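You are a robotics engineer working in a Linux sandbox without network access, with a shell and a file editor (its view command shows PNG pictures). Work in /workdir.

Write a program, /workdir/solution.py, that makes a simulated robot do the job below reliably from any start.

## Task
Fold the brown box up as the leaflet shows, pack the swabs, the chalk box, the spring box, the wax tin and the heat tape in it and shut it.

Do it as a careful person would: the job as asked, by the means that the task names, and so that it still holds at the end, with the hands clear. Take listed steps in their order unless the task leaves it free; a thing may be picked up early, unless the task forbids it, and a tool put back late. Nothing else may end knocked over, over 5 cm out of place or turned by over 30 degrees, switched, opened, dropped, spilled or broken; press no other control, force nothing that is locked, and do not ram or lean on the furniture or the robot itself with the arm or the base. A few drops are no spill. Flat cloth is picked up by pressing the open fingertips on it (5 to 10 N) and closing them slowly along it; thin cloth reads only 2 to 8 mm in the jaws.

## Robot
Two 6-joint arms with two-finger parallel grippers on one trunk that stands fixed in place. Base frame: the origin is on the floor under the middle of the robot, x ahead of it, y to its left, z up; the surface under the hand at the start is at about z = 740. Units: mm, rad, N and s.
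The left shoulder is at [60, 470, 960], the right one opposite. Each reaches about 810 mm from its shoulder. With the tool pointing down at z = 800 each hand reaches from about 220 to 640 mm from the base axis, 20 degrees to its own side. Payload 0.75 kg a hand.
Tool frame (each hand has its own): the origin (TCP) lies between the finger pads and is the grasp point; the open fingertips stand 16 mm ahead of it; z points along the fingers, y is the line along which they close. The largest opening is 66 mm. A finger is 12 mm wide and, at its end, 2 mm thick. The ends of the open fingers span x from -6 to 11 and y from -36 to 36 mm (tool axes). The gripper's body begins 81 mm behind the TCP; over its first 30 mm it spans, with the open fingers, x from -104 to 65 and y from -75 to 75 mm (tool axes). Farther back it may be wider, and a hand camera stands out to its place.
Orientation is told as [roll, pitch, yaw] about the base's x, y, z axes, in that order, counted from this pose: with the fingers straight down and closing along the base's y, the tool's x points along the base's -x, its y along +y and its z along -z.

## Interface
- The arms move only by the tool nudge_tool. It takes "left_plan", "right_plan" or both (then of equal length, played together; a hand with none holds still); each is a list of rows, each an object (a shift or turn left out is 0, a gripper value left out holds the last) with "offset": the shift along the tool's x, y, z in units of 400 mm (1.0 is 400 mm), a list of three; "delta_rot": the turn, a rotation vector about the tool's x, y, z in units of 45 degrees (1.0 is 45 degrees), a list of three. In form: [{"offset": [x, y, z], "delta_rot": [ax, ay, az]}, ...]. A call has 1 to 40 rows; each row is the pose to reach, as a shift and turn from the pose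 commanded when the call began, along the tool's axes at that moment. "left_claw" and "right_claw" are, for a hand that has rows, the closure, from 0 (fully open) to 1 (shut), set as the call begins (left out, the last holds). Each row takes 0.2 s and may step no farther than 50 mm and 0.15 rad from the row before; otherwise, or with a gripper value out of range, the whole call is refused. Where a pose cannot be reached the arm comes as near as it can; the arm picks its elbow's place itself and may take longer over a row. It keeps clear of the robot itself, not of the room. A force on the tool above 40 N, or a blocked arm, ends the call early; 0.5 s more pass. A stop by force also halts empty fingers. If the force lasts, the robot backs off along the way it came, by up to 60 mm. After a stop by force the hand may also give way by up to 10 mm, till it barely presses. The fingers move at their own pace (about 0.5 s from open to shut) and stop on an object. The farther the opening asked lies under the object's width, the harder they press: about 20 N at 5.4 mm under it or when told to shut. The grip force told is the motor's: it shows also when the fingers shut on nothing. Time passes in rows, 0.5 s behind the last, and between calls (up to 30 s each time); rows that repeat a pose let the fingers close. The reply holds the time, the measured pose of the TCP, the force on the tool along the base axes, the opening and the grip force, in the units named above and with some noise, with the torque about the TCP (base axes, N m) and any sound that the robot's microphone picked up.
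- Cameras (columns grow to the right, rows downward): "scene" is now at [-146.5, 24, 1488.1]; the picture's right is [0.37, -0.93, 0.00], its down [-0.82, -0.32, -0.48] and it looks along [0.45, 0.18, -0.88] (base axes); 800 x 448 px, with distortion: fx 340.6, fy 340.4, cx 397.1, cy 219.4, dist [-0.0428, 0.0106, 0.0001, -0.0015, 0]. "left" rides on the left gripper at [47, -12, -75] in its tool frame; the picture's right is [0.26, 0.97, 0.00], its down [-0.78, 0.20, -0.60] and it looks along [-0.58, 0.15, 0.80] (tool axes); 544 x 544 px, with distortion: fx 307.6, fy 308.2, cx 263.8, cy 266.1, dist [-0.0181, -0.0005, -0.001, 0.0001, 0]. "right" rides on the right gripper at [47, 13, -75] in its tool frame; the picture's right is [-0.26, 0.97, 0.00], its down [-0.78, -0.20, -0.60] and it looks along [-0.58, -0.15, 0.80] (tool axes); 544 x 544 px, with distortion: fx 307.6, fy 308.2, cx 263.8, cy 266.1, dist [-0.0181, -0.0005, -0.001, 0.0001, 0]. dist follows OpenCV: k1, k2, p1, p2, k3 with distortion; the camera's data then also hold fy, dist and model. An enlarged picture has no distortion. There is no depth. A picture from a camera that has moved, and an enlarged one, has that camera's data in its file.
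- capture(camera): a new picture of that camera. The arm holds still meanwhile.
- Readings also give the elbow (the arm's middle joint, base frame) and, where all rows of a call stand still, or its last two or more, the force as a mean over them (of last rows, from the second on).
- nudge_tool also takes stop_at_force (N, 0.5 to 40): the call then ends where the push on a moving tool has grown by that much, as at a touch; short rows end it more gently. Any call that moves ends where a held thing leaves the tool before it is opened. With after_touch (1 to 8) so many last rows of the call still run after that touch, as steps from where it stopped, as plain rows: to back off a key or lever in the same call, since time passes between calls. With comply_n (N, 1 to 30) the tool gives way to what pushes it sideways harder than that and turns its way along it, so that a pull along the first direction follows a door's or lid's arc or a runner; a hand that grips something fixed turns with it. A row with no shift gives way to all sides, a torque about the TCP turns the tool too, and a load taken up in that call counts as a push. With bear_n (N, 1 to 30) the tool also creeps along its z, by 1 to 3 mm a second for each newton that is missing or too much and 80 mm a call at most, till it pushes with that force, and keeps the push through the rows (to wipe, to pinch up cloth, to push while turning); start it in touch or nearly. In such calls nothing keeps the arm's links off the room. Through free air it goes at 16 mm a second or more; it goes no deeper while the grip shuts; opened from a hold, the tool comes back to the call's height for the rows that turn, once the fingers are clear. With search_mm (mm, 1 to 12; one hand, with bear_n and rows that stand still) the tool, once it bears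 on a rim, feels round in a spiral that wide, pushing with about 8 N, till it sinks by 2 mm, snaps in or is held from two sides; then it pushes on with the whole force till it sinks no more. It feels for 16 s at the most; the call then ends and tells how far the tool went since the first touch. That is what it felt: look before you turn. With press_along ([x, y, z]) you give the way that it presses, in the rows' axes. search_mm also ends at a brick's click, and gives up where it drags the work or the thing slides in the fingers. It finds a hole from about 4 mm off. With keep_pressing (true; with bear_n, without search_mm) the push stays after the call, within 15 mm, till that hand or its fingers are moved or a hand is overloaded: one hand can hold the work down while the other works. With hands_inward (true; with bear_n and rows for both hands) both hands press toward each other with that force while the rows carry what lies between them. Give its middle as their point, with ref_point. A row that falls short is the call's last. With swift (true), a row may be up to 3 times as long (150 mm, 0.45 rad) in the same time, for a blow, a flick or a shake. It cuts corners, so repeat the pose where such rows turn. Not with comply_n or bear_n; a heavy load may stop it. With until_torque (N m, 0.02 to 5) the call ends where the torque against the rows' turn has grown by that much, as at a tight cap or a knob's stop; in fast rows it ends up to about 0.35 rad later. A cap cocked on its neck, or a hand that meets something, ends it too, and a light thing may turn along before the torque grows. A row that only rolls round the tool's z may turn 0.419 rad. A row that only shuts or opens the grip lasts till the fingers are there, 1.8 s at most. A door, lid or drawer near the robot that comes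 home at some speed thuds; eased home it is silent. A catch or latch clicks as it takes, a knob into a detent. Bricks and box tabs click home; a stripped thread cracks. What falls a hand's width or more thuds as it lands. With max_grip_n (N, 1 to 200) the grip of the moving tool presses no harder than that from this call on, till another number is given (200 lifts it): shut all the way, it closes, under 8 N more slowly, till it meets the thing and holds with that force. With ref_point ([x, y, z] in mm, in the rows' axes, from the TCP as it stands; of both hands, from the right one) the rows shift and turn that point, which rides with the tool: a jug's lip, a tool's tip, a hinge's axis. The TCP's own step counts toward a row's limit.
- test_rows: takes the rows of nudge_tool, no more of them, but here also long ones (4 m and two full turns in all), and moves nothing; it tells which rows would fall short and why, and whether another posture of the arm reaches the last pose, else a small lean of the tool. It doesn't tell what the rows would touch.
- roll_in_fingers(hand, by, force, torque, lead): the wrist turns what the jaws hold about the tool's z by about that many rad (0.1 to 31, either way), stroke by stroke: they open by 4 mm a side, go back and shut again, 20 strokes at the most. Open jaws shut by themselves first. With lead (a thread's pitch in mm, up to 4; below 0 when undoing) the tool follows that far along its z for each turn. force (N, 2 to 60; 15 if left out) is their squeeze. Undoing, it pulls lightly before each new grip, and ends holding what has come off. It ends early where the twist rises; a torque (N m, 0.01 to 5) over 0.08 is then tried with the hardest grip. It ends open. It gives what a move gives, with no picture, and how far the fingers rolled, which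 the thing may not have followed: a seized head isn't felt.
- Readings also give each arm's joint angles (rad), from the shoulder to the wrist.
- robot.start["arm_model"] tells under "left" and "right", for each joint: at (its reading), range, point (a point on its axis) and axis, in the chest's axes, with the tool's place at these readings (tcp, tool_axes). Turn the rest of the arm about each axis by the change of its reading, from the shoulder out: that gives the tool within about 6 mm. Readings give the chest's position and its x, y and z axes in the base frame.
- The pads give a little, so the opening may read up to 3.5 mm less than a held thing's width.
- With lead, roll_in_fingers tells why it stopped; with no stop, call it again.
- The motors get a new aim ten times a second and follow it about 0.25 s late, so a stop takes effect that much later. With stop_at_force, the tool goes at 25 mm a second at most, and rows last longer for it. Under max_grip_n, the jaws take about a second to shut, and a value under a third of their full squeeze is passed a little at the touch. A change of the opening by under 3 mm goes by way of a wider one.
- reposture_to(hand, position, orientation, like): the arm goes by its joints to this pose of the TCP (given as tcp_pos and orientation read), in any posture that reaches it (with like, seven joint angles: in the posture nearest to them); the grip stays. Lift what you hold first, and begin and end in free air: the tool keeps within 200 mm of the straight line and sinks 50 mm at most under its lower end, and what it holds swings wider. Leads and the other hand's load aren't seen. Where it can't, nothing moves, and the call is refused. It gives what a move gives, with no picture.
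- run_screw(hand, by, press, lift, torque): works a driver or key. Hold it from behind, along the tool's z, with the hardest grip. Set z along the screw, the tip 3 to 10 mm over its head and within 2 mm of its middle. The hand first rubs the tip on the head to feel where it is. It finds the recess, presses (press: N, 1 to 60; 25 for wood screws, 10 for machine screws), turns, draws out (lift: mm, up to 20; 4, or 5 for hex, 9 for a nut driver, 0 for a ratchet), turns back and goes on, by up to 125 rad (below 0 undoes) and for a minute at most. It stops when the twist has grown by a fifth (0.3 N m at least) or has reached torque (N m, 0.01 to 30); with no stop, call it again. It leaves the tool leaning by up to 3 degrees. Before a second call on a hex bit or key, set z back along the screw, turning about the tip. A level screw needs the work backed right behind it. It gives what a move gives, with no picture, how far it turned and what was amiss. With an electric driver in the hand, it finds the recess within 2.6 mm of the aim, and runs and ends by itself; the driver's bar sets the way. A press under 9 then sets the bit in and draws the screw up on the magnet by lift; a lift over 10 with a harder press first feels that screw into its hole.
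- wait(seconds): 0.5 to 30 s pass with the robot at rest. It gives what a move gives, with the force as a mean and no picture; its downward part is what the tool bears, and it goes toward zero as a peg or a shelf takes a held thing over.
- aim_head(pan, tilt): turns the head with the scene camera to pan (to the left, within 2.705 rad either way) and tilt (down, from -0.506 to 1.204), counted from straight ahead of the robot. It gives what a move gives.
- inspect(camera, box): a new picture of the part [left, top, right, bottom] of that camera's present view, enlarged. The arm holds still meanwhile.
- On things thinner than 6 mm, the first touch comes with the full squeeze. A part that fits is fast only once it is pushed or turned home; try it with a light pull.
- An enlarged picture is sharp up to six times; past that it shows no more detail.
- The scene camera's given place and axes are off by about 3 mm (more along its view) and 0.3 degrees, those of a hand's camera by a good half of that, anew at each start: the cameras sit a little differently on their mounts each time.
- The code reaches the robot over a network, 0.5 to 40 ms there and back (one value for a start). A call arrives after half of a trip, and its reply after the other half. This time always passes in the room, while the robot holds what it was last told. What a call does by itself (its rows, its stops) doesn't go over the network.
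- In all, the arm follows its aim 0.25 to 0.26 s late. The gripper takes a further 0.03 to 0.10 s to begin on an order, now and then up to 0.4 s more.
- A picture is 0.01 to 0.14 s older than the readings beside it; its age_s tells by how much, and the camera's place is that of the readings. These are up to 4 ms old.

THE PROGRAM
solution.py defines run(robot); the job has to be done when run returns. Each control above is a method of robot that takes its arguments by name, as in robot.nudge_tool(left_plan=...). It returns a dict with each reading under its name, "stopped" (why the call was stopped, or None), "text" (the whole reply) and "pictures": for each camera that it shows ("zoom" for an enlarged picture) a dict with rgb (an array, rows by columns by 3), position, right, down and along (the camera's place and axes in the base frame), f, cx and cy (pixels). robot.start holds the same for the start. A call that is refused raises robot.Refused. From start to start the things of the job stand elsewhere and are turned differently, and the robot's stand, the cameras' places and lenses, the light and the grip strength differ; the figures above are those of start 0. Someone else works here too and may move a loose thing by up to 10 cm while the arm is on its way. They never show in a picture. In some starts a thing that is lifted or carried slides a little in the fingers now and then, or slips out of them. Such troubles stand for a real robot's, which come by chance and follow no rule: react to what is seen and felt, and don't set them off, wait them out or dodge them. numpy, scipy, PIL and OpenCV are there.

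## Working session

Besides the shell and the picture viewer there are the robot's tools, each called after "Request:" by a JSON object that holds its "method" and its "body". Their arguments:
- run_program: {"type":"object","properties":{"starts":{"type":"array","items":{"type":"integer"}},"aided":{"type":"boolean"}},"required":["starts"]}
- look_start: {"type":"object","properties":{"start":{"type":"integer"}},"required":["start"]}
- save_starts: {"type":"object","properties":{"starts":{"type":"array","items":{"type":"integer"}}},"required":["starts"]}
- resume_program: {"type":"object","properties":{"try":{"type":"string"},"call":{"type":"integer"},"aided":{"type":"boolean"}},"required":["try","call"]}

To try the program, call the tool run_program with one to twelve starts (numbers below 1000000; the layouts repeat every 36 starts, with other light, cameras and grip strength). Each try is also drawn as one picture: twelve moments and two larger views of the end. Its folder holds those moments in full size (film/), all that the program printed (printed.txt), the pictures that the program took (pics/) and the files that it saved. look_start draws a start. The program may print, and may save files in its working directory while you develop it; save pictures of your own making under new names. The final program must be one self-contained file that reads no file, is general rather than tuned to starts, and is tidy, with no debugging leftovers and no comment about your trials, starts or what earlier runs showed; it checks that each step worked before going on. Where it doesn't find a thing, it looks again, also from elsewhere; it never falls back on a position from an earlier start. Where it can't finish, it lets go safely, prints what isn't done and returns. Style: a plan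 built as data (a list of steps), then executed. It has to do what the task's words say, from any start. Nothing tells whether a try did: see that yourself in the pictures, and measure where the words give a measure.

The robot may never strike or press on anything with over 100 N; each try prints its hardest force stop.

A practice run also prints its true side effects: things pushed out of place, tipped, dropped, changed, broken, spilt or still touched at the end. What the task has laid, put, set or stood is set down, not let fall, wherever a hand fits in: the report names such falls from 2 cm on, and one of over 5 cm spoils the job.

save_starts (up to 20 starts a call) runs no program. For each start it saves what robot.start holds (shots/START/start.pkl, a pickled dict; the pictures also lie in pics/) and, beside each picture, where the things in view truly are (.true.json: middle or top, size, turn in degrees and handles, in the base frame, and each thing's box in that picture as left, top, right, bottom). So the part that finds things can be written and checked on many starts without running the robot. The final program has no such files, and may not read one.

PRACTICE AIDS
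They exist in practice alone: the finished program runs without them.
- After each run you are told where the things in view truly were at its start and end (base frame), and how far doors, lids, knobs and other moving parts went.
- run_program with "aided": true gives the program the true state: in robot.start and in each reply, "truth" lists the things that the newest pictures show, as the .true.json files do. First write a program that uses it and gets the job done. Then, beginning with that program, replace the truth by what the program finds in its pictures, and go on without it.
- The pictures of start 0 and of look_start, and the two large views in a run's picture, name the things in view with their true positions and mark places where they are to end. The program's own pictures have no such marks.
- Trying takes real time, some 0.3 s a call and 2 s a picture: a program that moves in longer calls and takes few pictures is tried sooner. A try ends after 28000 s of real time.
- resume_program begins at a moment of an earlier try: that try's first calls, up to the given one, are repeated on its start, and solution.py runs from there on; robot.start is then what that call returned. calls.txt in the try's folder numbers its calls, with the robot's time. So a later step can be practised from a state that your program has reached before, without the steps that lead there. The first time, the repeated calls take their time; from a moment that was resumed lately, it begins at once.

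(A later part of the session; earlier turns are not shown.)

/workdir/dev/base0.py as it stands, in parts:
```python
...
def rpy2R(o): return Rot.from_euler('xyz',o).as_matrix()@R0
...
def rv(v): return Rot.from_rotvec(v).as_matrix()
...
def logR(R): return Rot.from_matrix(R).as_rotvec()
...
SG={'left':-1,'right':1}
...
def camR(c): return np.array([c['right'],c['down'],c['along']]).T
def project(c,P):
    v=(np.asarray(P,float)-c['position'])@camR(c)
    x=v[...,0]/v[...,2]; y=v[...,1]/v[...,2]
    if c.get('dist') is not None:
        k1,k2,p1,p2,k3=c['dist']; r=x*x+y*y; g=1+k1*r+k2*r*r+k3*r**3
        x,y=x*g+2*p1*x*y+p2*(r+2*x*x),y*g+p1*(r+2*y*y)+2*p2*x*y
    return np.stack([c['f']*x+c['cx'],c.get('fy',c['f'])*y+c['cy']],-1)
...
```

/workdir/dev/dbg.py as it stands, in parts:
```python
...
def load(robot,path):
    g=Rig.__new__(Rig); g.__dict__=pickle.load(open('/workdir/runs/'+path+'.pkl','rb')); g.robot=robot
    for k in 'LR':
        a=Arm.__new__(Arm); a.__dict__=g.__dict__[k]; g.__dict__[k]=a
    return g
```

```bash
cd /workdir; cat dev/dbg.py; cat dev/exp.py; cat dev/e1.py; cat dev/dry.py; cat dev/showlog.py
```

```text
import sys; sys.path.insert(0,'/workdir/dev')
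from vis0 import true_box
SHORT={'right side':'RS','left side':'LS','front wall':'FW','back wall':'BW','wall top':'WT','inner wall':'IW','right front ear':'RF','left front ear':'LF','right back ear':'RB','left back ear':'LB','lid':'lid','lid flap':'flap','right lid wing':'RW','left lid wing':'LW'}
SNAPS=[]
def tstr(T):
    s=''
    for t in T or []:
        if t['name']=='brown box': s='B%.0f,%.0f,%.0f,%.0f t%d '%(*t['centre'],(t['yaw']+360)%360-180,t['tilt'])+s
        elif t['name'][10:] in SHORT and abs(t['now'])>1.3: s+=f"{SHORT[t['name'][10:]]}={t['now']} "
    return s
def snap(g,tag,P=None,span=133,cam='scene'):
    if cam=='scene':
        u,v=project(g.cam,P); u=np.clip(u,span/2,799-span/2); v=np.clip(v,span*.28,447-span*.28)
        r=g.call('inspect',camera='scene',box=[int(u-span/2),int(v-span*.28),int(u+span/2),int(v+span*.28)]); im=r['pictures']['zoom']['rgb']
    elif P is not None:
        sg=1 if cam=='right' else -1
        v=(np.array(P,float)-[47,12.5*sg,-75])@np.array([[-.26*sg,.97,0],[-.78,-.2*sg,-.6],[-.58,-.15*sg,.8]]).T; u,v=v[:2]/v[2]*308+265
        r=g.call('inspect',camera=cam,box=[int(u-span/2),int(v-span*.28),int(u+span/2),int(v+span*.28)]); im=r['pictures']['zoom']['rgb']
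        h=int(im.shape[1]*.56); o=(im.shape[0]-h)//2; im=im[max(o,0):o+h]
    else:
        r=g.call('capture',camera=cam); im=np.zeros((448,800,3),np.uint8); im[:,128:672]=r['pictures'][cam]['rgb'][:448]
    im=cv2.resize(im,(533,299),interpolation=cv2.INTER_AREA); cv2.putText(im,tag,(4,14),0,.5,(255,0,0),1,cv2.LINE_AA); SNAPS.append(im)
    g.truth=r.get('truth'); print(g.n,g.last['time_s'],tag,tstr(g.truth))
    k=(len(SNAPS)-1)//9; S=SNAPS[k*9:]; S=S+[im*0]*(-len(S)%3)
    cv2.imwrite(f'snaps{k}.jpg',np.vstack([np.hstack(S[i:i+3]) for i in range(0,len(S),3)])[...,::-1])
def save(g,name):
    r=g.robot; g.robot=None
    d={k:(v.__dict__ if isinstance(v,Arm) else v) for k,v in g.__dict__.items()}
    pickle.dump(d,open(name+'.pkl','wb')); g.robot=r; print('CHECKPOINT',name,g.n)
def load(robot,path):
    g=Rig.__new__(Rig); g.__dict__=pickle.load(open('/workdir/runs/'+path+'.pkl','rb')); g.robot=robot
    for k in 'LR':
        a=Arm.__new__(Arm); a.__dict__=g.__dict__[k]; g.__dict__[k]=a
    return g
class X:
    def __init__(s,g,dx=(3.7,.5)): s.g=g; s.dx=np.array(dx); s.p=np.array([0,0,740.]); s.R=np.eye(3); s.upd()
    def upd(s):
        t=[t for t in s.g.last['truth'] if t['name']=='brown box'][0]; s.p[:2]=np.array(t['centre'][:2])-s.dx; s.R=Rz(t['yaw']+180)
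    def W(s,*p): return s.p+s.R@np.array(p,float)
class Fold:
    def __init__(s,x,a,h,u,L,side):
        s.x,s.g,s.a,s.h,s.u,s.L,s.side=x,x.g,a,np.array([*h,0.]),np.array([*u,0.]),L,side
    def P(s,d,z): return s.x.W(*(s.h+s.u*d+Z*z))
    def O(s,roll): u=s.x.R@s.u; return frame(u*sind(roll)-Z*cosd(roll),s.side*(u*cosd(roll)+Z*sind(roll)))
    def use(s,y): s.a.at=np.array([0,s.side*y,0.])
    def st(s,tag):
        s.x.upd(); a=s.a; p,M=fk(a.name,a.q+a.off); u=s.x.R@s.u
        T=[p+M@(TIP+[0,k*s.side*a.width/2,0])-s.P(0,0) for k in (-1,1)]
        print(s.g.n,tag,*['(%.1f %.1f)'%(t@u,t[2]) for t in T],'w',a.width,'F%.0f/%.0f'%(np.linalg.norm(a.force),a.force[2]),tstr(s.g.last['truth']))
def ang(g,n,d=30): return ([t['now'] for t in g.last['truth'] if SHORT.get(t['name'][10:])==n and g.last['time_s']]+[d])[0]
def drag(g,x,at,to,yaw):
    a=g.R; a.at=np.zeros(3); O=frame(-Z,-x.R[:,0]); M=Rz(yaw); t=np.r_[to,740]+M@np.r_[at,3]
    g.travel(a,x.W(*at,70),O,66); g.touch(a,x.W(*at,3),O,16); t[2]=a.aim[0][2]; O=frame(-Z,-M[:,0])
    g.move(a,[(t,O)]); g.move(a,[(t+Z*70,O)],push=(0,0,0)); x.upd(); print('drag',tstr(g.last['truth']))
def peel(f,pin=24,grip=13):
    g,a,L=f.g,f.a,f.L; u=f.x.R@f.u
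    f.use(0); g.move(a,[(f.P(L+3-33,25),f.O(-2))],width=66,free=True)
    g.touch(a,f.P(L+3-33,1.8),f.O(-2),pin); f.st('land')
    p=a.aim[0]; g.move(a,[(p-u*3,f.O(-2))],width=45,push=a.push-u*4,max_grip_n=grip); f.st('close')
    f.use(-a.width/2-1); p=a.aim[0]
    g.move(a,[(p,f.O(18))],spin=20); f.st('roll'); g.wait(1)
    g.move(a,[(p,f.O(-2.5))],width=66,spin=20); f.st('back')
    g.move(a,[(p-u,f.O(-1.5))],width=40,max_grip_n=9); f.st('close')
    g.move(a,[(p-u*6,f.O(42))],spin=25); f.st('roll'); g.wait(1)
    g.move(a,[(p+Z*8,f.O(40))],push=(0,0,0),width=66,max_grip_n=200); f.use(0); g.move(a,[(f.P(L-25,20),f.O(0))]); f.st('rel')
def fork(f,th,to,hold,goal=None):
    g,a,L,x=f.g,f.a,f.L,f.x
    e=L*cosd(th); h=L*sind(th); d=e-h*.27+4; w=d+10
    if th>60:
        r=21; g.move(a,[(f.P(5,r),f.O(-10))]); g.move(a,[a.aim],width=0)
    else:
        f.use(w/2); g.move(a,[(f.P(d+3,12),f.O(-15)),(f.P(d,3),f.O(-15))],width=w+1); f.st('fork')
        f.use(0); p=a.aim[0]; g.move(a,[(p,f.O(-15))],width=0); f.st('close')
        r=L-h+3; g.move(a,[(f.P(8,r),f.O(-10))],speed=30); f.st('rise')
    if goal: x.p[:2]=goal[:2]; x.R=Rz(goal[2])
    p=f.P(0,2.5); a.at=np.array([0,0,r]); g.move(a,[(p,f.O(0)),(p,f.O(48))]); f.st('rolled')
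    p=a.aim[0]; O=a.aim[1]; g.move(a,[(p-Z*2,O)],push=-Z*18); f.use(0); p=a.pose[0]; r=(p[2]-741.5)/sind(43); f.st('load r=%.1f'%r)
    ph=np.degrees(np.arcsin(min(.68,r*sind(180-to)/17)))
    f.use(-8.5); p=p-x.R@f.u*15; p[2]=743.5; g.move(a,[(p,f.O(ph))],width=17,push=-Z*22); f.st('flat'); g.wait(hold); f.st('held'); snap(g,'flat',f.P(0,10))
    f.use(0); g.move(a,[(f.P(-20,25),f.O(ph)),(f.P(-10,L-5),f.O(10)),(f.P(-5,L+20),f.O(0))],width=50,spin=40,push=(0,0,0)); f.st('rel')
def flatten(f,hold):
    g,a,L,x=f.g,f.a,f.L,f.x; u=x.R@f.u
    f.use(-33); g.move(a,[(f.P(-37,25),f.O(30))],width=66,free=True); g.touch(a,f.P(-37,4),f.O(30),18); f.st('pin'); p=a.aim[0]
    for w,ph in ((54,38),(42,45),(30,45),(24,35),(21,22),(21,10)):
        f.use(-w/2); g.move(a,[(p,f.O(ph))],width=w); f.st('w')
    g.wait(hold); f.st('held'); snap(g,'flat',f.P(0,10))
    g.move(a,[(p+Z*15,f.O(10))],push=(0,0,0))
    f.use(0); g.move(a,[(f.P(-15,L-5),f.O(10)),(f.P(-5,L+20),f.O(0))],width=60,spin=40); f.st('rel')
def run(robot):
    g=load(robot,'039_start23/pLS'); L,R=g.L,g.R; R.lost=L.lost=True
    x=X(g); p,O=R.aim; g.move(R,[(p+Z*60,O)])
    for n,f in (('LW',Fold(x,R,(103,-250),(1,0),39,-1)),('RW',Fold(x,R,(-103,-250),(-1,0),39,1))):
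        f.use(0); g.travel(R,f.P(-10,80),f.O(30),66); flatten(f,3)
    save(g,'d')
"""Kinematic dry run of solution.py: catches Python errors and unreachable poses."""
import sys,os,json,pickle,numpy as np,io,contextlib
sys.path.insert(0,'/workdir/dev'); os.makedirs('/tmp/dry',exist_ok=True); os.chdir('/tmp/dry')
G={'__name__':'sol'}; exec(compile(open('/workdir/solution.py').read(),'solution.py','exec'),G)
import base0
st=int(sys.argv[1]); S=pickle.load(open(f'/workdir/shots/{st}/start.pkl','rb')); S['truth']=json.load(open(f'/workdir/shots/{st}/pics/000_scene.true.json'))['things']
if len(sys.argv)>2:
    for t in S['truth']:
        if t['name']=='brown box': t['centre'][:2]=map(float,sys.argv[2:4]); t['yaw']=float(sys.argv[4])-180
HULL=np.array([(x,y,z) for x in(-33,33) for y in(-75,75) for z in(-82,-108)]+[(x,y,z) for x in(-104,) for y in(-25,25) for z in(-97,-125)]+[(62,y,-80) for y in(-20,20)]+[(x,y,z) for x in(-30,30) for y in(-30,30) for z in(-140,-180,-220)],float)
def call(s,name,**k):
    s.n+=1; s.last=S; r=dict(S); r["pictures"]=dict(S["pictures"],zoom=S["pictures"]["scene"]); s.last=s.last or S
    for a in (s.L,s.R):
        a.q=a.goal.copy()
        if a.name+'_claw' in k: a.width=66*(1-k[a.name+'_claw'])
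        p,R=base0.fk(a.name,a.q+a.off); H=p+HULL@R.T
        if H[:,2].min()<744: print('DRY table',s.n,a.name,H[:,2].min(),file=sys.stderr)
        if ((H[:,0]<192)&(H[:,2]<845)).any(): print('DRY plate',s.n,a.name,file=sys.stderr)
    return r
G['Rig'].call=call
class Rb: start=S; Refused=RuntimeError
with contextlib.redirect_stdout(io.StringIO()): G['run'](Rb)
print('dry ok')
import sys; sys.path.insert(0,'/workdir/dev')
from base0 import *
g=pickle.load(open('/workdir/runs/'+sys.argv[1]+'.pkl','rb')); k='LR'.index(sys.argv[2]); h=('left','right')[k]
pq=None
for n,t,A in g['log']:
    q,goal,qc,d,F,w=A[k][:6]
    if int(sys.argv[3])<=n<=int(sys.argv[4]):
        print(n,t,'dq',np.degrees(q-pq)[[0,1,2,4]].round(1),'q-goal',np.degrees(q-goal)[[0,1,2,4]],'q-qc',np.degrees(q-qc)[[0,1,2,4]],'dir',d[[0,1,2,4]].round(0),'e',(fk(h,q)[0]-fk(h,goal)[0]).round(1),'z %.1f'%fk(h,q)[0][2])
    pq=q
```

View /workdir/start0/pics/000_scene.png

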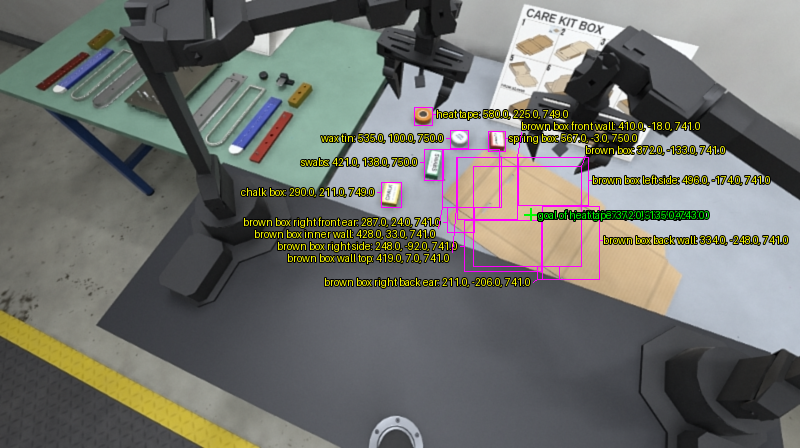

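```bash
cd /workdir; python3 dev/showlog.py 042_start23/d R 60 100; cat runs/042_start23/printed.txt; ls pics dev runs/042_start23 runs/042_start23/*/
```

```text
60 120.4 dq [ 0.   1.9  0.2 -1.2] q-goal [-0.29 -0.53  1.8  -1.03] q-qc [-0.04 -1.05  1.35 -0.49] dir [-1.  1.  1. -1.] e [-0.1 -5.6 -3.8] z 758.4
61 121.9 dq [-0.   1.  -2.   1.2] q-goal [-0.33 -0.22 -0.16  0.85] q-qc [-0.08 -0.95 -0.29  0.97] dir [-1.  1.  0. -1.] e [ 1.1 -5.2  3. ] z 758.2
62 122.6 dq [ 0.  -0.7  1.5 -1.3] q-goal [-0.33 -0.64  1.35 -0.74] q-qc [-0.28 -3.22 -0.51 -0.76] dir [-0.  0.  0. -0.] e [ 1.3 -5.1 -0.4] z 757.9
63 123.8 dq [ 0.  -0.6  1.2 -0.2] q-goal [-0.4   0.1  -0.17  0.39] q-qc [-1.15 -2.65 -2.28 -0.11] dir [ 0. -0.  0. -0.] e [ 1.9 -5.5 -0.3] z 758.1
64 125.9 dq [  3.2 -18.3  36.9 -36.1] q-goal [-0.29 -0.02  0.05  0.56] q-qc [-1.04 -2.74 -2.19 -0.36] dir [ 0. -0.  0. -0.] e [ 0.8 -5.2 -0.4] z 768.9
65 127.4 dq [ 0.  -0.1  0.2 -0.2] q-goal [-0.25 -0.11  0.24  0.33] q-qc [-0.99 -2.83 -1.99 -0.59] dir [ 0. -0.  0. -0.] e [ 0.7 -5.3 -0.2] z 769.0
66 129.5 dq [ -3.   16.9 -34.2  34.3] q-goal [-0.22 -0.56  1.18 -0.37] q-qc [-0.97 -3.13 -0.74 -0.41] dir [-0.  0. -0.  0.] e [ 0.5 -5.7 -0.4] z 758.3
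67 135.4 dq [-0.  -0.3  0.6 -0.2] q-goal [-0.26 -0.47  1.01 -0.23] q-qc [-1.01 -3.04 -0.91 -0.26] dir [ 0. -0.  0. -0.] e [ 0.4 -5.7 -0.4] z 758.3
68 139.2 dq [  8.  -24.   59.4 -56.9] q-goal [-0.48  0.57  0.01  0.33] q-qc [-1.22 -2.23 -2.37  0.8 ] dir [ 0. -0.  0.  0.] e [ 1.5 -6.1 -5. ] z 769.4
69 141.7 dq [ 0.  -0.   0.1 -0. ] q-goal [-0.47  0.53  0.11  0.31] q-qc [-1.2  -2.26 -2.27  0.78] dir [ 0. -0.  0.  0.] e [ 1.  -6.2 -5.2] z 769.2
70 143.2 dq [-0.6 -0.9 -2.5 -0.5] q-goal [ 0.03 -0.    0.86  0.44] q-qc [0.08 0.62 0.9  0.44] dir [-0. -0. -0.  0.] e [-2.8 -4.3 -3.4] z 779.6
71 146.3 dq [ -7.1  19.7 -48.5  52.9] q-goal [-0.18  0.22  1.04 -0.77] q-qc [ 0.07 -0.54  1.71 -0.99] dir [-1.  1. -1.  1.] e [-1.  -5.1 -7.6] z 768.8
72 148.5 dq [-0.  -5.3 -4.2  8.4] q-goal [-0.2  -0.65 -0.03  0.19] q-qc [ 0.05  1.87  0.65 -0.03] dir [-1. -1. -1.  1.] e [ 2.6 -3.   6.7] z 843.1
73 149.3 dq [ 0.1  0.8  0.6 -0.4] q-goal [-0.12  0.11  0.57 -0.22] q-qc [ 0.13  2.63  1.25 -0.44] dir [-1. -1. -1.  1.] e [-0.8 -2.6 -4.2] z 832.2
74 152.0 dq [-27.3 -32.4  66.8 -63.9] q-goal [-0.    0.17  0.14  0.2 ] q-qc [ 0.25  1.92 -0.33  0.51] dir [-1. -1.  1. -1.] e [-2.  -0.7 -2.7] z 833.9
75 153.7 dq [ 0.1  6.6  0.4 -5.5] q-goal [-0.05  1.31  0.35  0.24] q-qc [-0.16  0.32  0.19  0.63] dir [ 1.  1.  0. -1.] e [ -7.   -0.4 -13.4] z 784.7
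76 155.2 dq [ 0.2  1.6 -0.1 -2.8] q-goal [ 0.06  0.37  0.32 -0.26] q-qc [-0.09 -0.61  0.65  0.22] dir [ 1.  1. -1. -1.] e [-2.7  0.1 -4.4] z 776.7
77 156.7 dq [ 0.   0.5 -0.6 -0.5] q-goal [ 0.08 -0.2  -0.21  0.11] q-qc [-0.07 -1.04  0.23  0.47] dir [ 1.  1. -1. -1.] e [1.8 0.6 2.6] z 776.7
78 157.4 dq [ 0.   0.1 -0.  -0.2] q-goal [ 0.17  0.03  0.18 -0.65] q-qc [ 0.22 -1.31 -1.02 -1.31] dir [ 0.  0. -0. -0.] e [ 0.2 -0.1 -0.3] z 776.3
79 159.0 dq [  1.2  -0.6   5.1 -10.2] q-goal [-0.29  0.24 -0.54  0.49] q-qc [-0.24 -1.14 -1.77 -0.4 ] dir [ 0. -0.  0. -0.] e [ 1.9 -1.6 -0.3] z 774.9
80 160.9 dq [ -2.    0.7   7.5 -17.7] q-goal [ 0.14  0.04 -0.31  0.54] q-qc [ 0.19 -1.39 -1.58 -0.67] dir [-0.  0.  0. -0.] e [ 0.8  0.3 -0.2] z 773.8
81 162.2 dq [-0.1  0.5  0.8 -1.4] q-goal [ 0.18  0.1  -0.32  0.37] q-qc [ 0.22 -1.34 -1.59 -0.89] dir [-0.  0.  0. -0.] e [ 1.2  0.5 -0.2] z 769.7
82 163.7 dq [ 0.8 -1.2 -4.9 15.2] q-goal [-0.09  0.    0.21 -0.54] q-qc [-0.04 -1.4  -1.04 -1.53] dir [ 0. -0. -0.  0.] e [-0.4  0.6 -0.1] z 766.7
83 165.9 dq [  0.5   1.2 -10.   22.8] q-goal [ 0.12 -0.26  0.64 -0.44] q-qc [ 0.17 -1.59 -0.55 -1.12] dir [-0.  0. -0.  0.] e [-2.4  0.7 -0.2] z 764.3
84 167.4 dq [  0.1   4.1 -11.3  19.4] q-goal [-0.03 -0.37  0.91 -0.33] q-qc [ 0.02 -1.62 -0.19 -0.64] dir [ 0.  0. -0.  0.] e [-4.   0.3 -0.7] z 761.6
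85 170.9 dq [-0.   0.  -0.1  0.1] q-goal [-0.03 -0.32  0.82 -0.19] q-qc [ 0.02 -1.58 -0.27 -0.5 ] dir [ 0.  0. -0.  0.] e [-4.   0.3 -0.8] z 761.5
87 172.4 dq [ 0.1 -0.8 -0.6  2.2] q-goal [0.02 0.8  0.23 0.04] q-qc [0.07 1.43 0.27 0.08] dir [ 0. -0. -0.  0.] e [-4.4 -0.1 -7.8] z 769.4
88 174.3 dq [  0.6   4.  -17.   22.9] q-goal [ 0.14  0.96  0.48 -0.4 ] q-qc [-0.01  0.22  1.06 -0.65] dir [ 1.  1. -1.  1.] e [ -4.1   0.5 -10.6] z 804.5
89 176.4 dq [ -0.6 -15.4  28.1  16.5] q-goal [-0.07 -0.26  0.44  0.04] q-qc [ 0.17  1.44  0.   -0.46] dir [-1. -1.  1.  1.] e [-2.4 -0.9  0.5] z 831.6
90 178.2 dq [ 0.   6.2  1.  -5.8] q-goal [-0.05  1.    0.38  0.2 ] q-qc [0.19 0.11 0.11 0.13] dir [-1.  1.  1. -1.] e [-6.2 -0.8 -5.6] z 787.2
91 179.7 dq [-0.   2.2 -0.1 -2.2] q-goal [-0.07  0.81  0.27  0.39] q-qc [0.17 0.33 0.23 0.4 ] dir [-1.  1.  1. -1.] e [-5.7 -0.8 -4. ] z 771.9
92 181.2 dq [-0.   0.1 -0.  -0.5] q-goal [-0.09 -0.1   0.29  0.9 ] q-qc [ 0.16 -0.26  0.44  1.07] dir [-1.  1. -0. -1.] e [-4.4 -0.8  1.6] z 770.6
93 182.5 dq [-0. -0. -0. -0.] q-goal [-0.09 -0.55  0.31  1.27] q-qc [ 0.16 -0.71  0.57  1.43] dir [-1.  1. -1. -1.] e [-4.2 -0.8  4.6] z 770.6
94 183.2 dq [-0.1 -0.5  0.8 -0.9] q-goal [-0.02  0.11 -0.17  0.36] q-qc [ 0.03 -0.42 -0.59  1.  ] dir [-0.  0. -0. -0.] e [-0.3 -0.2  0.3] z 770.5
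95 184.5 dq [ 0.   5.8 -7.4  9.6] q-goal [-0.1  -0.34  0.99 -0.31] q-qc [-0.05 -0.78  0.68  0.62] dir [ 0.  0. -0.  0.] e [-4.7 -0.6 -0.1] z 768.6
96 185.8 dq [ 0.   6.2 -7.6  9.2] q-goal [-0.15 -0.07  1.15  0.14] q-qc [-0.11 -0.44  0.92  1.32] dir [ 0.  0. -0.  0.] e [-7.4 -0.8 -0.5] z 764.8
97 187.3 dq [ 0.1  1.3 -1.6  0.5] q-goal [-0.11  0.06  0.96  0.4 ] q-qc [-0.06 -0.29  0.75  1.62] dir [ 0.  0. -0.  0.] e [-7.3 -1.1 -0.4] z 760.7
98 188.9 dq [ -0.1  -5.8   7.5 -11. ] q-goal [-0.14  0.6   0.09  1.42] q-qc [-0.09  0.17 -0.21  2.4 ] dir [-0. -0.  0. -0.] e [-6.8 -1.  -0.6] z 759.0
99 190.4 dq [ -0.1  -8.4  11.5 -16.4] q-goal [-0.12  0.18  0.28  1.27] q-qc [-0.07 -0.36 -0.15  1.89] dir [-0. -0.  0. -0.] e [-6.8 -0.9  0.1] z 759.4
100 191.9 dq [ -0.3  -6.8  10.6 -15.9] q-goal [-0.19 -0.08  0.39  1.35] q-qc [-0.14 -0.73 -0.18  1.58] dir [-0. -0.  0. -0.] e [-7.3 -1.   0.3] z 759.3
78 pin (-47.5 3.4) (8.4 36.0) w 64.7 F19/19 B444,-210,742,9 t0 LW=80.0 RW=76.9 LS=25.6 
79 w (-38.2 4.2) (3.9 33.8) w 51.5 F18/14 B445,-207,742,7 t0 LW=91.9 RW=76.8 LS=25.6 
80 w (-37.6 4.1) (-9.3 32.1) w 39.8 F22/19 B443,-207,742,7 t0 LW=112.3 RW=76.8 LS=25.6 
81 w (-36.3 3.9) (-16.1 24.0) w 28.5 F21/19 B442,-207,742,7 t0 LW=125.9 RW=76.8 LS=25.6 
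82 w (-31.6 3.6) (-12.9 17.0) w 23.0 F18/18 B440,-207,742,6 t0 LW=134.1 RW=76.8 LS=25.6 
83 w (-34.0 3.3) (-14.5 11.2) w 21.1 F20/20 B440,-207,742,6 t0 LW=151.0 RW=76.8 LS=25.6 
84 w (-36.3 2.7) (-14.4 6.5) w 22.2 F24/22 B440,-207,742,6 t0 LW=164.4 RW=76.8 LS=25.6 
85 held (-36.1 2.7) (-14.6 6.4) w 21.8 F24/22 B440,-207,742,6 t0 LW=164.8 RW=76.8 LS=25.6 
86 170.9 flat B440,-207,742,6 t0 LW=164.8 RW=76.8 LS=25.6 
88 rel (-25.6 49.0) (34.0 47.9) w 59.7 F13/1 B435,-205,742,4 t0 LW=96.6 RW=76.8 LS=25.6 
94 pin (-30.1 2.9) (25.5 35.4) w 64.4 F20/19 B436,-205,742,4 t0 RW=76.8 LW=96.6 
95 w (-26.6 2.8) (14.2 35.0) w 51.9 F25/23 B435,-205,742,4 t0 RW=76.8 LW=96.5 
96 w (-22.4 2.8) (4.8 31.2) w 39.4 F28/23 B436,-205,742,4 t0 RW=95.4 LW=96.5 LS=25.6 
97 w (-22.7 2.8) (-3.6 22.9) w 27.7 F26/21 B436,-205,742,4 t0 RW=114.6 LW=96.5 LS=25.6 
98 w (-22.7 2.7) (-5.8 15.4) w 21.1 F22/22 B436,-205,742,4 t0 RW=118.7 LW=96.5 LS=25.6 
99 w (-21.2 2.8) (-3.4 10.6) w 19.5 F23/23 B438,-205,742,4 t0 RW=113.9 LW=96.5 LS=25.6 
100 w (-21.4 2.6) (-0.8 6.8) w 21.1 F28/28 B438,-205,742,4 t0 RW=103.6 LW=96.5 
101 held (-21.5 2.4) (-0.8 6.6) w 21.1 F28/28 B438,-205,742,4 t0 RW=103.3 LW=96.5 
102 195.4 flat B438,-205,742,4 t0 RW=103.3 LW=96.5 
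104 rel (-22.8 59.2) (37.3 59.2) w 60.1 F11/-4 B442,-203,741,6 t0 RW=77.8 LW=96.5 
CHECKPOINT d 104
dev:
__pycache__
arm0.py
arm1.py
base0.py
dbg.py
dry.py
e1.py
exp.py
plot.py
rect.png
showlog.py
vis0.py

pics:

runs/042_start23:
calls.txt
d.pkl
film
film.png
pics
printed.txt
snaps0.jpg
solution.py

runs/042_start23/film/:
00_143s.png
01_152s.png
02_152s.png
03_161s.png
04_161s.png
05_171s.png
06_171s.png
07_181s.png
08_181s.png
09_192s.png
10_192s.png
11_199s.png

runs/042_start23/pics/:
113_zoom.json
113_zoom.png
131_zoom.json
131_zoom.png
```

```bash
cd /workdir; cat dev/vis0.py; for d in runs/0*; do n=$(ls $d/pics/*right.png $d/pics/*left.png 2>/dev/null | wc -l); [ $n -gt 3 ] && echo $d $n $(ls $d | tr '\n' ' '); done; python3 - <<'E'
import json,numpy as np
D=[]
for s in range(36):
    T=json.load(open(f'shots/{s}/pics/000_scene.true.json'))['things']
    b=[t for t in T if t['name']=='brown box'][0]
    it=[t for t in T if t['name'] in('swabs','chalk box','spring box','wax tin','heat tape')]
    print(s,'B',b['centre'][:2],(b['yaw']+360)%360-180,' '.join('%s(%d,%d)%d'%(t['name'][:2],*t['centre'][:2],np.hypot(t['centre'][0]-60,470-abs(t['centre'][1]))) for t in it),[t['name'] for t in T if not t['name'].startswith(('brown','goal')) and t not in it])
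E
```

```text
from base0 import *
from scipy.optimize import least_squares
from scipy.ndimage import map_coordinates
PIV={'right side':((-130.7,0),(-106.5,0)),'left side':((130.7,0),(106.5,0)),'front wall':((0,120.7),(0,96.6)),'back wall':((0,-120.8),(0,-96.6)),'wall top':((0,148.1),(0,144.6)),'inner wall':((0,174.9),(0,151.4)),
 'right front ear':((-130.6,122.5),(-131.3,93.2)),'left front ear':((130.6,122.5),(131.3,93.2)),'right back ear':((-130.6,-120.1),(-131.3,-93.2)),'lid':((0,-236.5),(0,-144.8))}
def true_box(things):
    A=[];B=[]
    for t in things:
        n=t['name'][10:]
        if t['name']=='brown box': A.append((0,0));B.append(t['centre'][:2])
        elif n in PIV: A+=PIV[n];B+=[t['centre'][:2],t['pivot'][:2]]
    A=np.array(A);B=np.array(B);a=A-A.mean(0);b=B-B.mean(0)
    th=np.arctan2((a[:,0]*b[:,1]-a[:,1]*b[:,0]).sum(),(a*b).sum()); R=Rz(np.degrees(th))
    return np.r_[B.mean(0)-R[:2,:2]@A.mean(0),740],R
def rays(c,uv):
    K=np.array([[c['f'],0,c['cx']],[0,c.get('fy',c['f']),c['cy']],[0,0,1]])
    p=cv2.undistortPoints(np.asarray(uv,np.float64).reshape(-1,1,2),K,np.array(c.get('dist',np.zeros(5)),float)).reshape(-1,2)
    return np.c_[p,np.ones(len(p))]
SS=4
def _sdf():
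    m=np.zeros((500*SS,760*SS),np.uint8)
    f=lambda P:np.round(np.c_[(P[:,1]+460)*SS,(P[:,0]+250)*SS]*16).astype(np.int32)
    cv2.fillPoly(m,[f(OUT)],1,shift=4)
    for s in(1,-1): cv2.fillPoly(m,[f(np.array([(40.7*s,87),(77.3*s,87),(77.3*s,91.7),(40.7*s,91.7)]))],0,shift=4)
    return cv2.GaussianBlur((cv2.distanceTransform(1-m,cv2.DIST_L2,0)-cv2.distanceTransform(m,cv2.DIST_L2,0)+m-0.5)/SS,(0,0),1)
SDF=_sdf()
def sdf(P): return map_coordinates(SDF,[(P[:,0]+250)*SS,(P[:,1]+460)*SS],order=1,mode='nearest')
def card_edges(c):
    im=cv2.GaussianBlur(c['rgb'].astype(np.float32),(0,0),0.8)
    k=im[...,0]-im[...,2]; v=im.mean(-1)
    ch=k/(v+10)
    card=ch>0.25
    lo=np.median(k[(~card)&(v>80)]) if ((~card)&(v>80)).any() else 0
    kk=cv2.GaussianBlur(k*card,(0,0),10)/(cv2.GaussianBlur(card.astype(np.float32),(0,0),10)+1e-4)
    m=(k>(np.maximum(kk,30)+lo)/2).astype(np.uint8)
    n,lab,st,_=cv2.connectedComponentsWithStats(cv2.morphologyEx(((ch>0.3)&(ch<0.8)&(v>65)).astype(np.uint8),cv2.MORPH_OPEN,np.ones((3,3))))
    near=cv2.dilate((lab==1+np.argmax(st[1:,4])).astype(np.uint8),np.ones((7,7)))
    dark=cv2.morphologyEx((v<65).astype(np.uint8),cv2.MORPH_OPEN,np.ones((7,7)))
    dark=cv2.dilate(dark,np.ones((17,17)))|(1-near)
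    e=np.vstack([np.argwhere(m[1:]!=m[:-1])+[.5,0],np.argwhere(m[:,1:]!=m[:,:-1])+[0,.5]])
    e=e[dark[e[:,0].astype(int),e[:,1].astype(int)]==0]
    return e[:,::-1]
runs/005_start2 4 calls.txt film film.png log.pkl pics printed.txt solution.py
runs/006_start13 32 calls.txt film film.png log.pkl pics printed.txt solution.py
runs/006_start2 32 calls.txt film film.png log.pkl pics printed.txt solution.py
runs/006_start23 32 calls.txt film film.png log.pkl pics printed.txt solution.py
runs/010_start23 7 b.pkl calls.txt film film.png pics printed.txt snaps0.jpg solution.py
runs/011_start23 9 a.pkl b.pkl calls.txt film film.png pics printed.txt snaps0.jpg solution.py
0 B [372.0, -133.0] -18.0 sw(421,138)490 ch(290,211)346 sp(567,-3)689 wa(535,100)602 he(580,225)574 []
1 B [411.0, -210.0] -10.0 sw(394,64)525 ch(495,63)595 sp(440,196)468 wa(574,146)607 he(319,127)429 []
2 B [438.0, -260.0] 5.0 sw(284,151)389 ch(489,22)620 sp(616,-49)697 wa(305,2)528 he(393,1)575 []
3 B [448.0, -107.0] -34.0 sw(503,284)480 ch(270,243)309 sp(357,202)400 wa(466,148)518 he(602,136)636 []
4 B [424.0, -106.0] -18.0 sw(457,245)456 ch(617,123)656 sp(348,215)384 wa(503,141)551 he(318,137)421 []
5 B [476.0, -180.0] -16.0 sw(436,130)506 ch(488,312)456 sp(576,244)563 wa(341,58)498 he(360,177)419 []
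6 B [511.0, -368.0] -1.0 sw(546,244)535 ch(525,72)612 sp(344,145)431 wa(317,16)521 he(425,78)535 []
7 B [537.0, -267.0] 0.0 sw(292,11)514 ch(405,-65)532 sp(298,-229)338 wa(423,90)525 he(364,200)406 []
8 B [422.0, -317.0] -4.0 sw(343,-36)518 ch(309,163)395 sp(551,-2)678 wa(405,63)533 he(603,-103)655 []
9 B [380.0, -268.0] -24.0 sw(442,50)567 ch(307,12)520 sp(336,114)450 wa(516,-37)628 he(458,189)487 []
10 B [392.0, -155.0] -26.0 sw(303,113)431 ch(502,268)485 sp(607,93)664 wa(324,290)319 he(444,150)499 []
11 B [444.0, -95.0] 15.0 sw(378,301)360 ch(659,253)637 sp(495,238)493 wa(432,168)479 he(327,157)411 []
12 B [416.0, -222.0] -16.0 sw(539,92)610 ch(483,249)477 sp(317,44)497 wa(321,155)409 he(419,76)533 []
13 B [414.0, -277.0] -4.0 sw(604,98)659 ch(398,175)448 sp(578,-7)694 wa(380,258)383 he(413,39)557 []
14 B [504.0, -298.0] -3.0 sw(506,97)581 ch(347,-62)498 sp(475,-28)606 wa(352,228)379 he(311,10)524 []
15 B [414.0, -278.0] -5.0 sw(344,200)391 ch(343,98)467 sp(637,75)699 wa(482,0)631 he(538,211)543 []
16 B [378.0, -195.0] 6.0 sw(476,169)513 ch(423,87)527 sp(566,80)638 wa(285,93)439 he(402,301)381 []
17 B [406.0, -284.0] 6.0 sw(464,14)609 ch(369,153)442 sp(574,78)646 wa(499,157)539 he(366,42)526 []
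18 B [368.0, -242.0] -13.0 sw(530,123)584 ch(463,199)485 sp(291,127)413 wa(561,2)685 he(445,-22)590 []
19 B [426.0, -236.0] 6.0 sw(351,176)413 ch(576,245)562 sp(579,54)665 wa(433,281)418 he(328,60)489 []
20 B [414.0, -237.0] -13.0 sw(338,201)386 ch(469,29)601 sp(564,171)586 wa(447,136)511 he(434,268)425 []
21 B [437.0, -242.0] 17.0 sw(556,176)576 ch(450,39)581 sp(582,45)673 wa(272,111)416 he(361,213)395 []
22 B [547.0, -291.0] 3.0 sw(359,-3)554 ch(537,205)545 sp(558,-19)671 wa(419,100)515 he(644,157)662 []
23 B [437.0, -215.0] 8.0 sw(480,182)509 ch(384,276)377 sp(562,44)658 wa(440,73)549 he(288,33)492 []
24 B [379.0, -212.0] -7.0 sw(332,125)439 ch(360,277)356 sp(521,24)641 wa(534,218)536 he(452,275)437 []
25 B [408.0, -288.0] 2.0 sw(425,77)536 ch(390,-14)562 sp(571,-22)679 wa(551,147)587 he(380,161)444 []
26 B [386.0, -295.0] -21.0 sw(331,-16)528 ch(436,195)465 sp(595,-88)657 wa(503,32)622 he(421,33)566 []
27 B [380.0, -340.0] -8.0 sw(564,81)636 ch(489,-85)576 sp(326,101)454 wa(336,14)533 he(475,4)624 []
28 B [521.0, -277.0] -8.0 sw(541,111)600 ch(564,-5)685 sp(408,-57)540 wa(434,57)557 he(349,163)421 []
29 B [375.0, -333.0] 15.0 sw(476,87)565 ch(327,246)348 sp(574,-60)657 wa(353,51)511 he(486,-17)621 []
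30 B [436.0, -164.0] -19.0 sw(587,183)600 ch(566,85)635 sp(487,294)461 wa(320,75)472 he(385,219)410 []
31 B [371.0, -322.0] -18.0 sw(346,186)403 ch(313,92)454 sp(360,-37)526 wa(400,64)529 he(462,-18)604 []
32 B [445.0, -266.0] 15.0 sw(546,-11)668 ch(352,-4)549 sp(365,178)422 wa(304,73)465 he(537,150)574 []
33 B [350.0, -278.0] -1.0 sw(410,120)494 ch(523,146)565 sp(485,-4)630 wa(325,-12)529 he(280,134)401 []
34 B [420.0, -307.0] -3.0 sw(375,177)430 ch(413,-22)570 sp(564,-63)647 wa(290,-31)495 he(467,72)569 []
35 B [371.0, -149.0] -28.0 sw(523,146)565 ch(473,239)473 sp(386,289)372 wa(417,120)499 he(289,138)403 []
```

```bash
cd /workdir; python3 - <<'E'
import cv2,glob,numpy as np
ims=[]
for s in (2,13,23):
    f=sorted(glob.glob(f'runs/006_start{s}/pics/*right.png')); print(len(f))
    ims.append(np.hstack([cv2.imread(f[k]) for k in (1,8,20)]))
cv2.imwrite('/tmp/a.jpg',cv2.resize(np.vstack(ims),None,fx=.75,fy=.75,interpolation=cv2.INTER_AREA))
E
sed -n '/^def run/,$p' runs/006_start23/solution.py; cat runs/006_start23/pics/$(ls runs/006_start23/pics | grep right.json | head -1)
```

```text
31
31
31
def run(robot):
    L=[]
    def rec(tag,r): L.append((tag,r)); return r
    rec('start',robot.start)
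    b=[t for t in robot.start['truth'] if t['name']=='brown box'][0]
    Bc=np.array(b['centre']); BR=Rz(b['yaw']+180)
    robot.reposture_to(hand='left',position=[350,400,1100],orientation=[0,0,0])
    r=robot.aim_head(pan=-0.3,tilt=0.55)
    c=robot.capture(camera='scene')['pictures']['scene']
    P=c['position']+c['along']*450
    if abs(Bc[0]-438)<1:
     for claw in (1,0):
      for a in (0,45,90,170,-90):
        z=-c['right']; x=-c['along']; y=np.cross(z,x)
        R=np.array([x,y,z]).T@Rz(a)
        robot.reposture_to(hand='right',position=list(P+z*50),orientation=list(R2rpy(R)))
        r=robot.nudge_tool(right_plan=[{}]*4,right_claw=claw)
        rec(f'grip{claw}_{a}',{**r,**robot.inspect(camera='scene',box=[300,120,600,320])})
        rec(f'tip{claw}_{a}',{**r,**robot.inspect(camera='scene',box=[333,182,466,257])})
    rng=np.random.default_rng(1)
    p=np.array([400,-250,900.]);R=R0
    r=robot.reposture_to(hand='right',position=list(p),orientation=[0,0,0],like=q7(ik_all('right',p,R)[0]))
    print(r.keys())
    n=0; qp=q6(r['right_joint angles'])
    while n<30:
        p1=np.array([rng.uniform(280,560),rng.uniform(-450,-50),rng.uniform(830,930)])
        R1=rv(np.array([rng.uniform(-.6,.6),rng.uniform(-.6,.6),0]))@Rz(rng.uniform(-110,150))@R0
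        s=ik_all('right',p1,R1)
        if not s or s[0][4]<0.4 or abs(s[0][5]-qp[5])>2.5 or s[0][1]>1.1: continue
        cp=p1+R1@[47,13,-75]; d=R1@[-.3,-.08,.95]; hit=cp+d*(743-cp[2])/d[2]
        h=BR.T@(hit-Bc)
        if abs(h[0])>130 or not -200<h[1]<150: continue
        r=robot.nudge_tool(right_plan=rows_between(p,R,p1,R1,40,0.14)); p,R=p1,R1; qp=s[0]
        if n==0: print(r.keys(),r['pictures'].keys())
        r.pop('pictures')
        r2=robot.wait(seconds=1)
        rec('pose',{'cmd':(p,R),'first':r,**r2,**robot.capture(camera='right')}); n+=1
    pickle.dump(L,open('log.pkl','wb'))
{"position": [283.9, -110.7, 1098.2], "right": [0.251, 0.9679, -0.0146], "down": [0.7827, -0.194, 0.5915], "along": [0.5696, -0.1599, -0.8062], "f": 307.6, "cx": 263.8, "cy": 266.1, "fy": 308.2, "dist": [-0.0181, -0.0005, -0.001, 0.0001, 0], "model": "radial", "age_s": 0.028}
```

View /tmp/a.jpg

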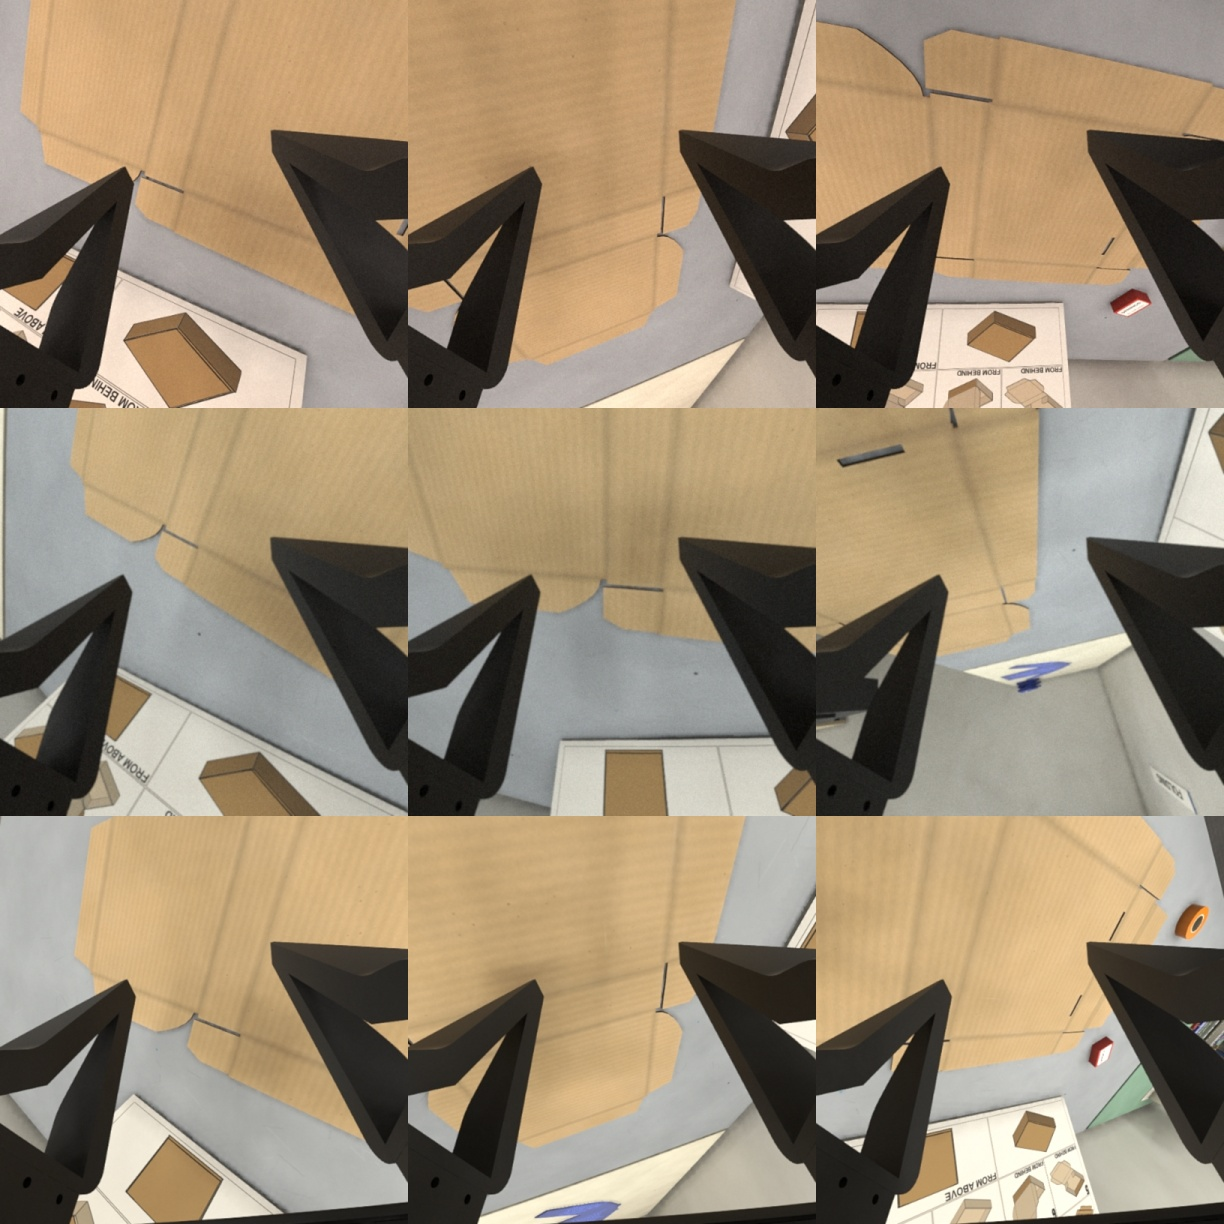

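```bash
cd /workdir; ls shots | tr '\n' ' '; python3 - <<'E'
import sys,os; sys.path.insert(0,'dev')
from vis0 import *
for h in ('left','right'):
  A=[]
  for s in sorted(map(int,os.listdir('shots'))):
    S=pickle.load(open(f'shots/{s}/start.pkl','rb')); c=S['pictures'][h]
    p,R=np.array(S[h+'_tcp_pos']),rpy2R(S[h+'_orientation'])
    t=R.T@(c['position']-p); M=R.T@camR(c)
    A.append(np.r_[t,np.degrees(logR(M)),c['f'],c['cx'],c['cy'],c['dist'][0]*100])
    if s==0: I=[]
    I.append(c['rgb'].mean(-1)<60)
  A=np.array(A); print(h,A.mean(0),A.std(0)); print(A[[0,2,13,23]])
  cv2.imwrite(f'/tmp/{h}.png',(np.mean(I,0)*255).astype(np.uint8))
A=[]
for s in range(36):
    S=pickle.load(open(f'shots/{s}/start.pkl','rb')); c=S['pictures']['scene']; A.append(np.r_[c['position'],c['f'],c['cx'],c['cy'],S['chest position'] if 'chest position' in S else 0])
print(np.mean(A,0),np.std(A,0)); print(S.keys())
cv2.imwrite('/tmp/a.png',np.hstack([cv2.imread(f'/tmp/{h}.png') for h in('left','right')]))
E
```

```text
0 1 10 11 12 13 14 15 16 17 18 19 2 20 21 22 23 24 25 26 27 28 29 3 30 31 32 33 34 35 4 5 6 7 8 9 left [ 47.3  -12.36 -75.17 -31.16 -23.97  72.43 307.6  263.8  266.1   -1.81] [0.82 1.03 0.14 0.05 0.06 0.05 0.   0.   0.   0.  ]
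[[ 48.47 -13.09 -74.93 -31.23 -24.07  72.43 307.6  263.8  266.1   -1.81]
 [ 45.66 -12.22 -75.25 -31.08 -23.9   72.53 307.6  263.8  266.1   -1.81]
 [ 48.5  -13.09 -74.96 -31.17 -23.99  72.34 307.6  263.8  266.1   -1.81]
 [ 47.83 -13.77 -75.16 -31.11 -24.02  72.44 307.6  263.8  266.1   -1.81]]
right [ 47.16  12.34 -76.05 -25.69 -33.36 100.79 307.6  263.8  266.1   -1.81] [0.8  0.99 0.16 0.07 0.07 0.06 0.   0.   0.   0.  ]
[[ 46.29  11.87 -75.94 -25.76 -33.54 100.77 307.6  263.8  266.1   -1.81]
 [ 48.41  13.39 -76.08 -25.52 -33.42 100.79 307.6  263.8  266.1   -1.81]
 [ 45.79  12.31 -76.22 -25.7  -33.39 100.73 307.6  263.8  266.1   -1.81]
 [ 46.5   13.08 -75.7  -25.68 -33.38 100.73 307.6  263.8  266.1   -1.81]]
[-136.67   -5.01 1497.13  334.31  397.1   219.4     0.     -0.01  960.  ] [ 6.83 16.88  8.54 27.16  0.    0.    0.12  0.11  0.11]
dict_keys(['stopped', 'text', 'time_s', 'left_tcp_pos', 'left_orientation', 'left_force', 'left_torque', 'left_width', 'left_gripper_force', 'left_joint angles', 'left_elbow', 'right_tcp_pos', 'right_orientation', 'right_force', 'right_torque', 'right_width', 'right_gripper_force', 'right_joint angles', 'right_elbow', 'chest position', 'chest axes', 'head pan, tilt', 'pictures', 'arm_model'])
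```

View /tmp/a.png

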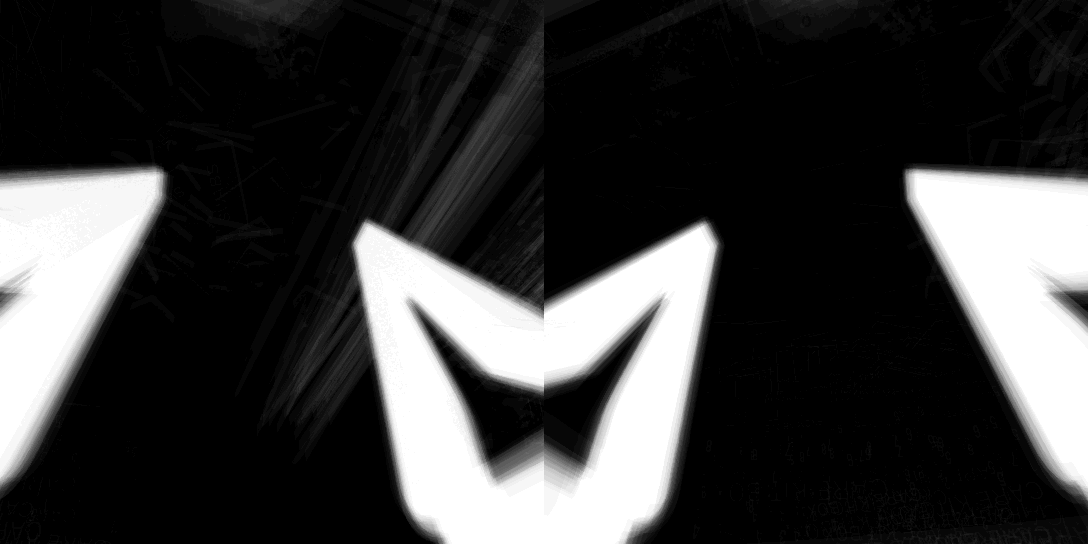

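```bash
cd /workdir; python3 - <<'E'
import sys,os; sys.path.insert(0,'dev')
from vis0 import *
for h,tips in (('left',[(163,185),(360,232)]),('right',[(364,185),(168,232)])):
  A=[];m=cv2.imread(f'/tmp/{h}.png',0)/255.
  for s in range(36):
    S=pickle.load(open(f'shots/{s}/start.pkl','rb')); c=S['pictures'][h]
    p,R=np.array(S[h+'_tcp_pos']),rpy2R(S[h+'_orientation'])
    t=R.T@(c['position']-p); 
    v=c['rgb'].mean(-1); d=[]
    for u,w in tips:
        a=(v[w-30:w+30,u-30:u+30]<60).astype(np.float32); b=m[w-22:w+22,u-22:u+22].astype(np.float32)
        r=cv2.resize(cv2.matchTemplate(a,b,cv2.TM_SQDIFF),None,fx=10,fy=10,interpolation=cv2.INTER_CUBIC); k=np.unravel_index(r.argmin(),r.shape); d+=[k[1]/10-8.45,k[0]/10-8.45]
    A.append(np.r_[t,d,S[h+'_width']])
  A=np.array(A); print(h,A.std(0),np.abs(A[:,3:7]).max(0)); print(np.corrcoef(A.T)[3:7])
  M=np.mean([1]); 
  c0=S['pictures'][h]; cam=dict(c0); sg=SG[h]; Rm=rv(np.radians([-31.16,-23.97,72.43] if h=='left' else [-25.69,-33.36,100.79])); print(Rm.T.round(4).tolist())
  cam.update(position=A[:,:3].mean(0),right=Rm[:,0],down=Rm[:,1],along=Rm[:,2]); print(project(cam,[[x,y,15.3] for y in(-33,33) for x in(-2.5,7.5)]).round(1).tolist())
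E
```

```text
left [0.82 1.03 0.14 4.21 3.84 3.51 2.93 0.08] [8.35 8.45 8.35 6.95]
[[-0.15 -0.06 -0.14  1.    0.59  0.11  0.16  0.07]
 [-0.13  0.07 -0.19  0.59  1.   -0.25  0.51  0.06]
 [ 0.08  0.19  0.07  0.11 -0.25  1.    0.38 -0.12]
 [ 0.11  0.09 -0.12  0.16  0.51  0.38  1.   -0.15]]
[[0.2561, 0.9666, -0.0001], [-0.7757, 0.2055, -0.5967], [-0.5767, 0.1529, 0.8025]]
[[161.5, 204.7], [163.7, 175.1], [352.0, 248.9], [364.6, 224.7]]
right [0.8  0.99 0.16 3.85 3.31 3.7  2.61 0.08] [8.35 7.35 8.35 6.75]
[[-0.21  0.17 -0.3   1.   -0.37  0.36 -0.17 -0.27]
 [-0.07 -0.35  0.06 -0.37  1.    0.06  0.92  0.04]
 [-0.27  0.23  0.12  0.36  0.06  1.   -0.13 -0.14]
 [-0.12 -0.4  -0.1  -0.17  0.92 -0.13  1.   -0.01]]
[[-0.2559, 0.9667, -0.0001], [-0.7757, -0.2054, -0.5967], [-0.5769, -0.1526, 0.8025]]
[[176.0, 247.2], [163.5, 223.0], [365.3, 203.1], [363.1, 173.6]]
```

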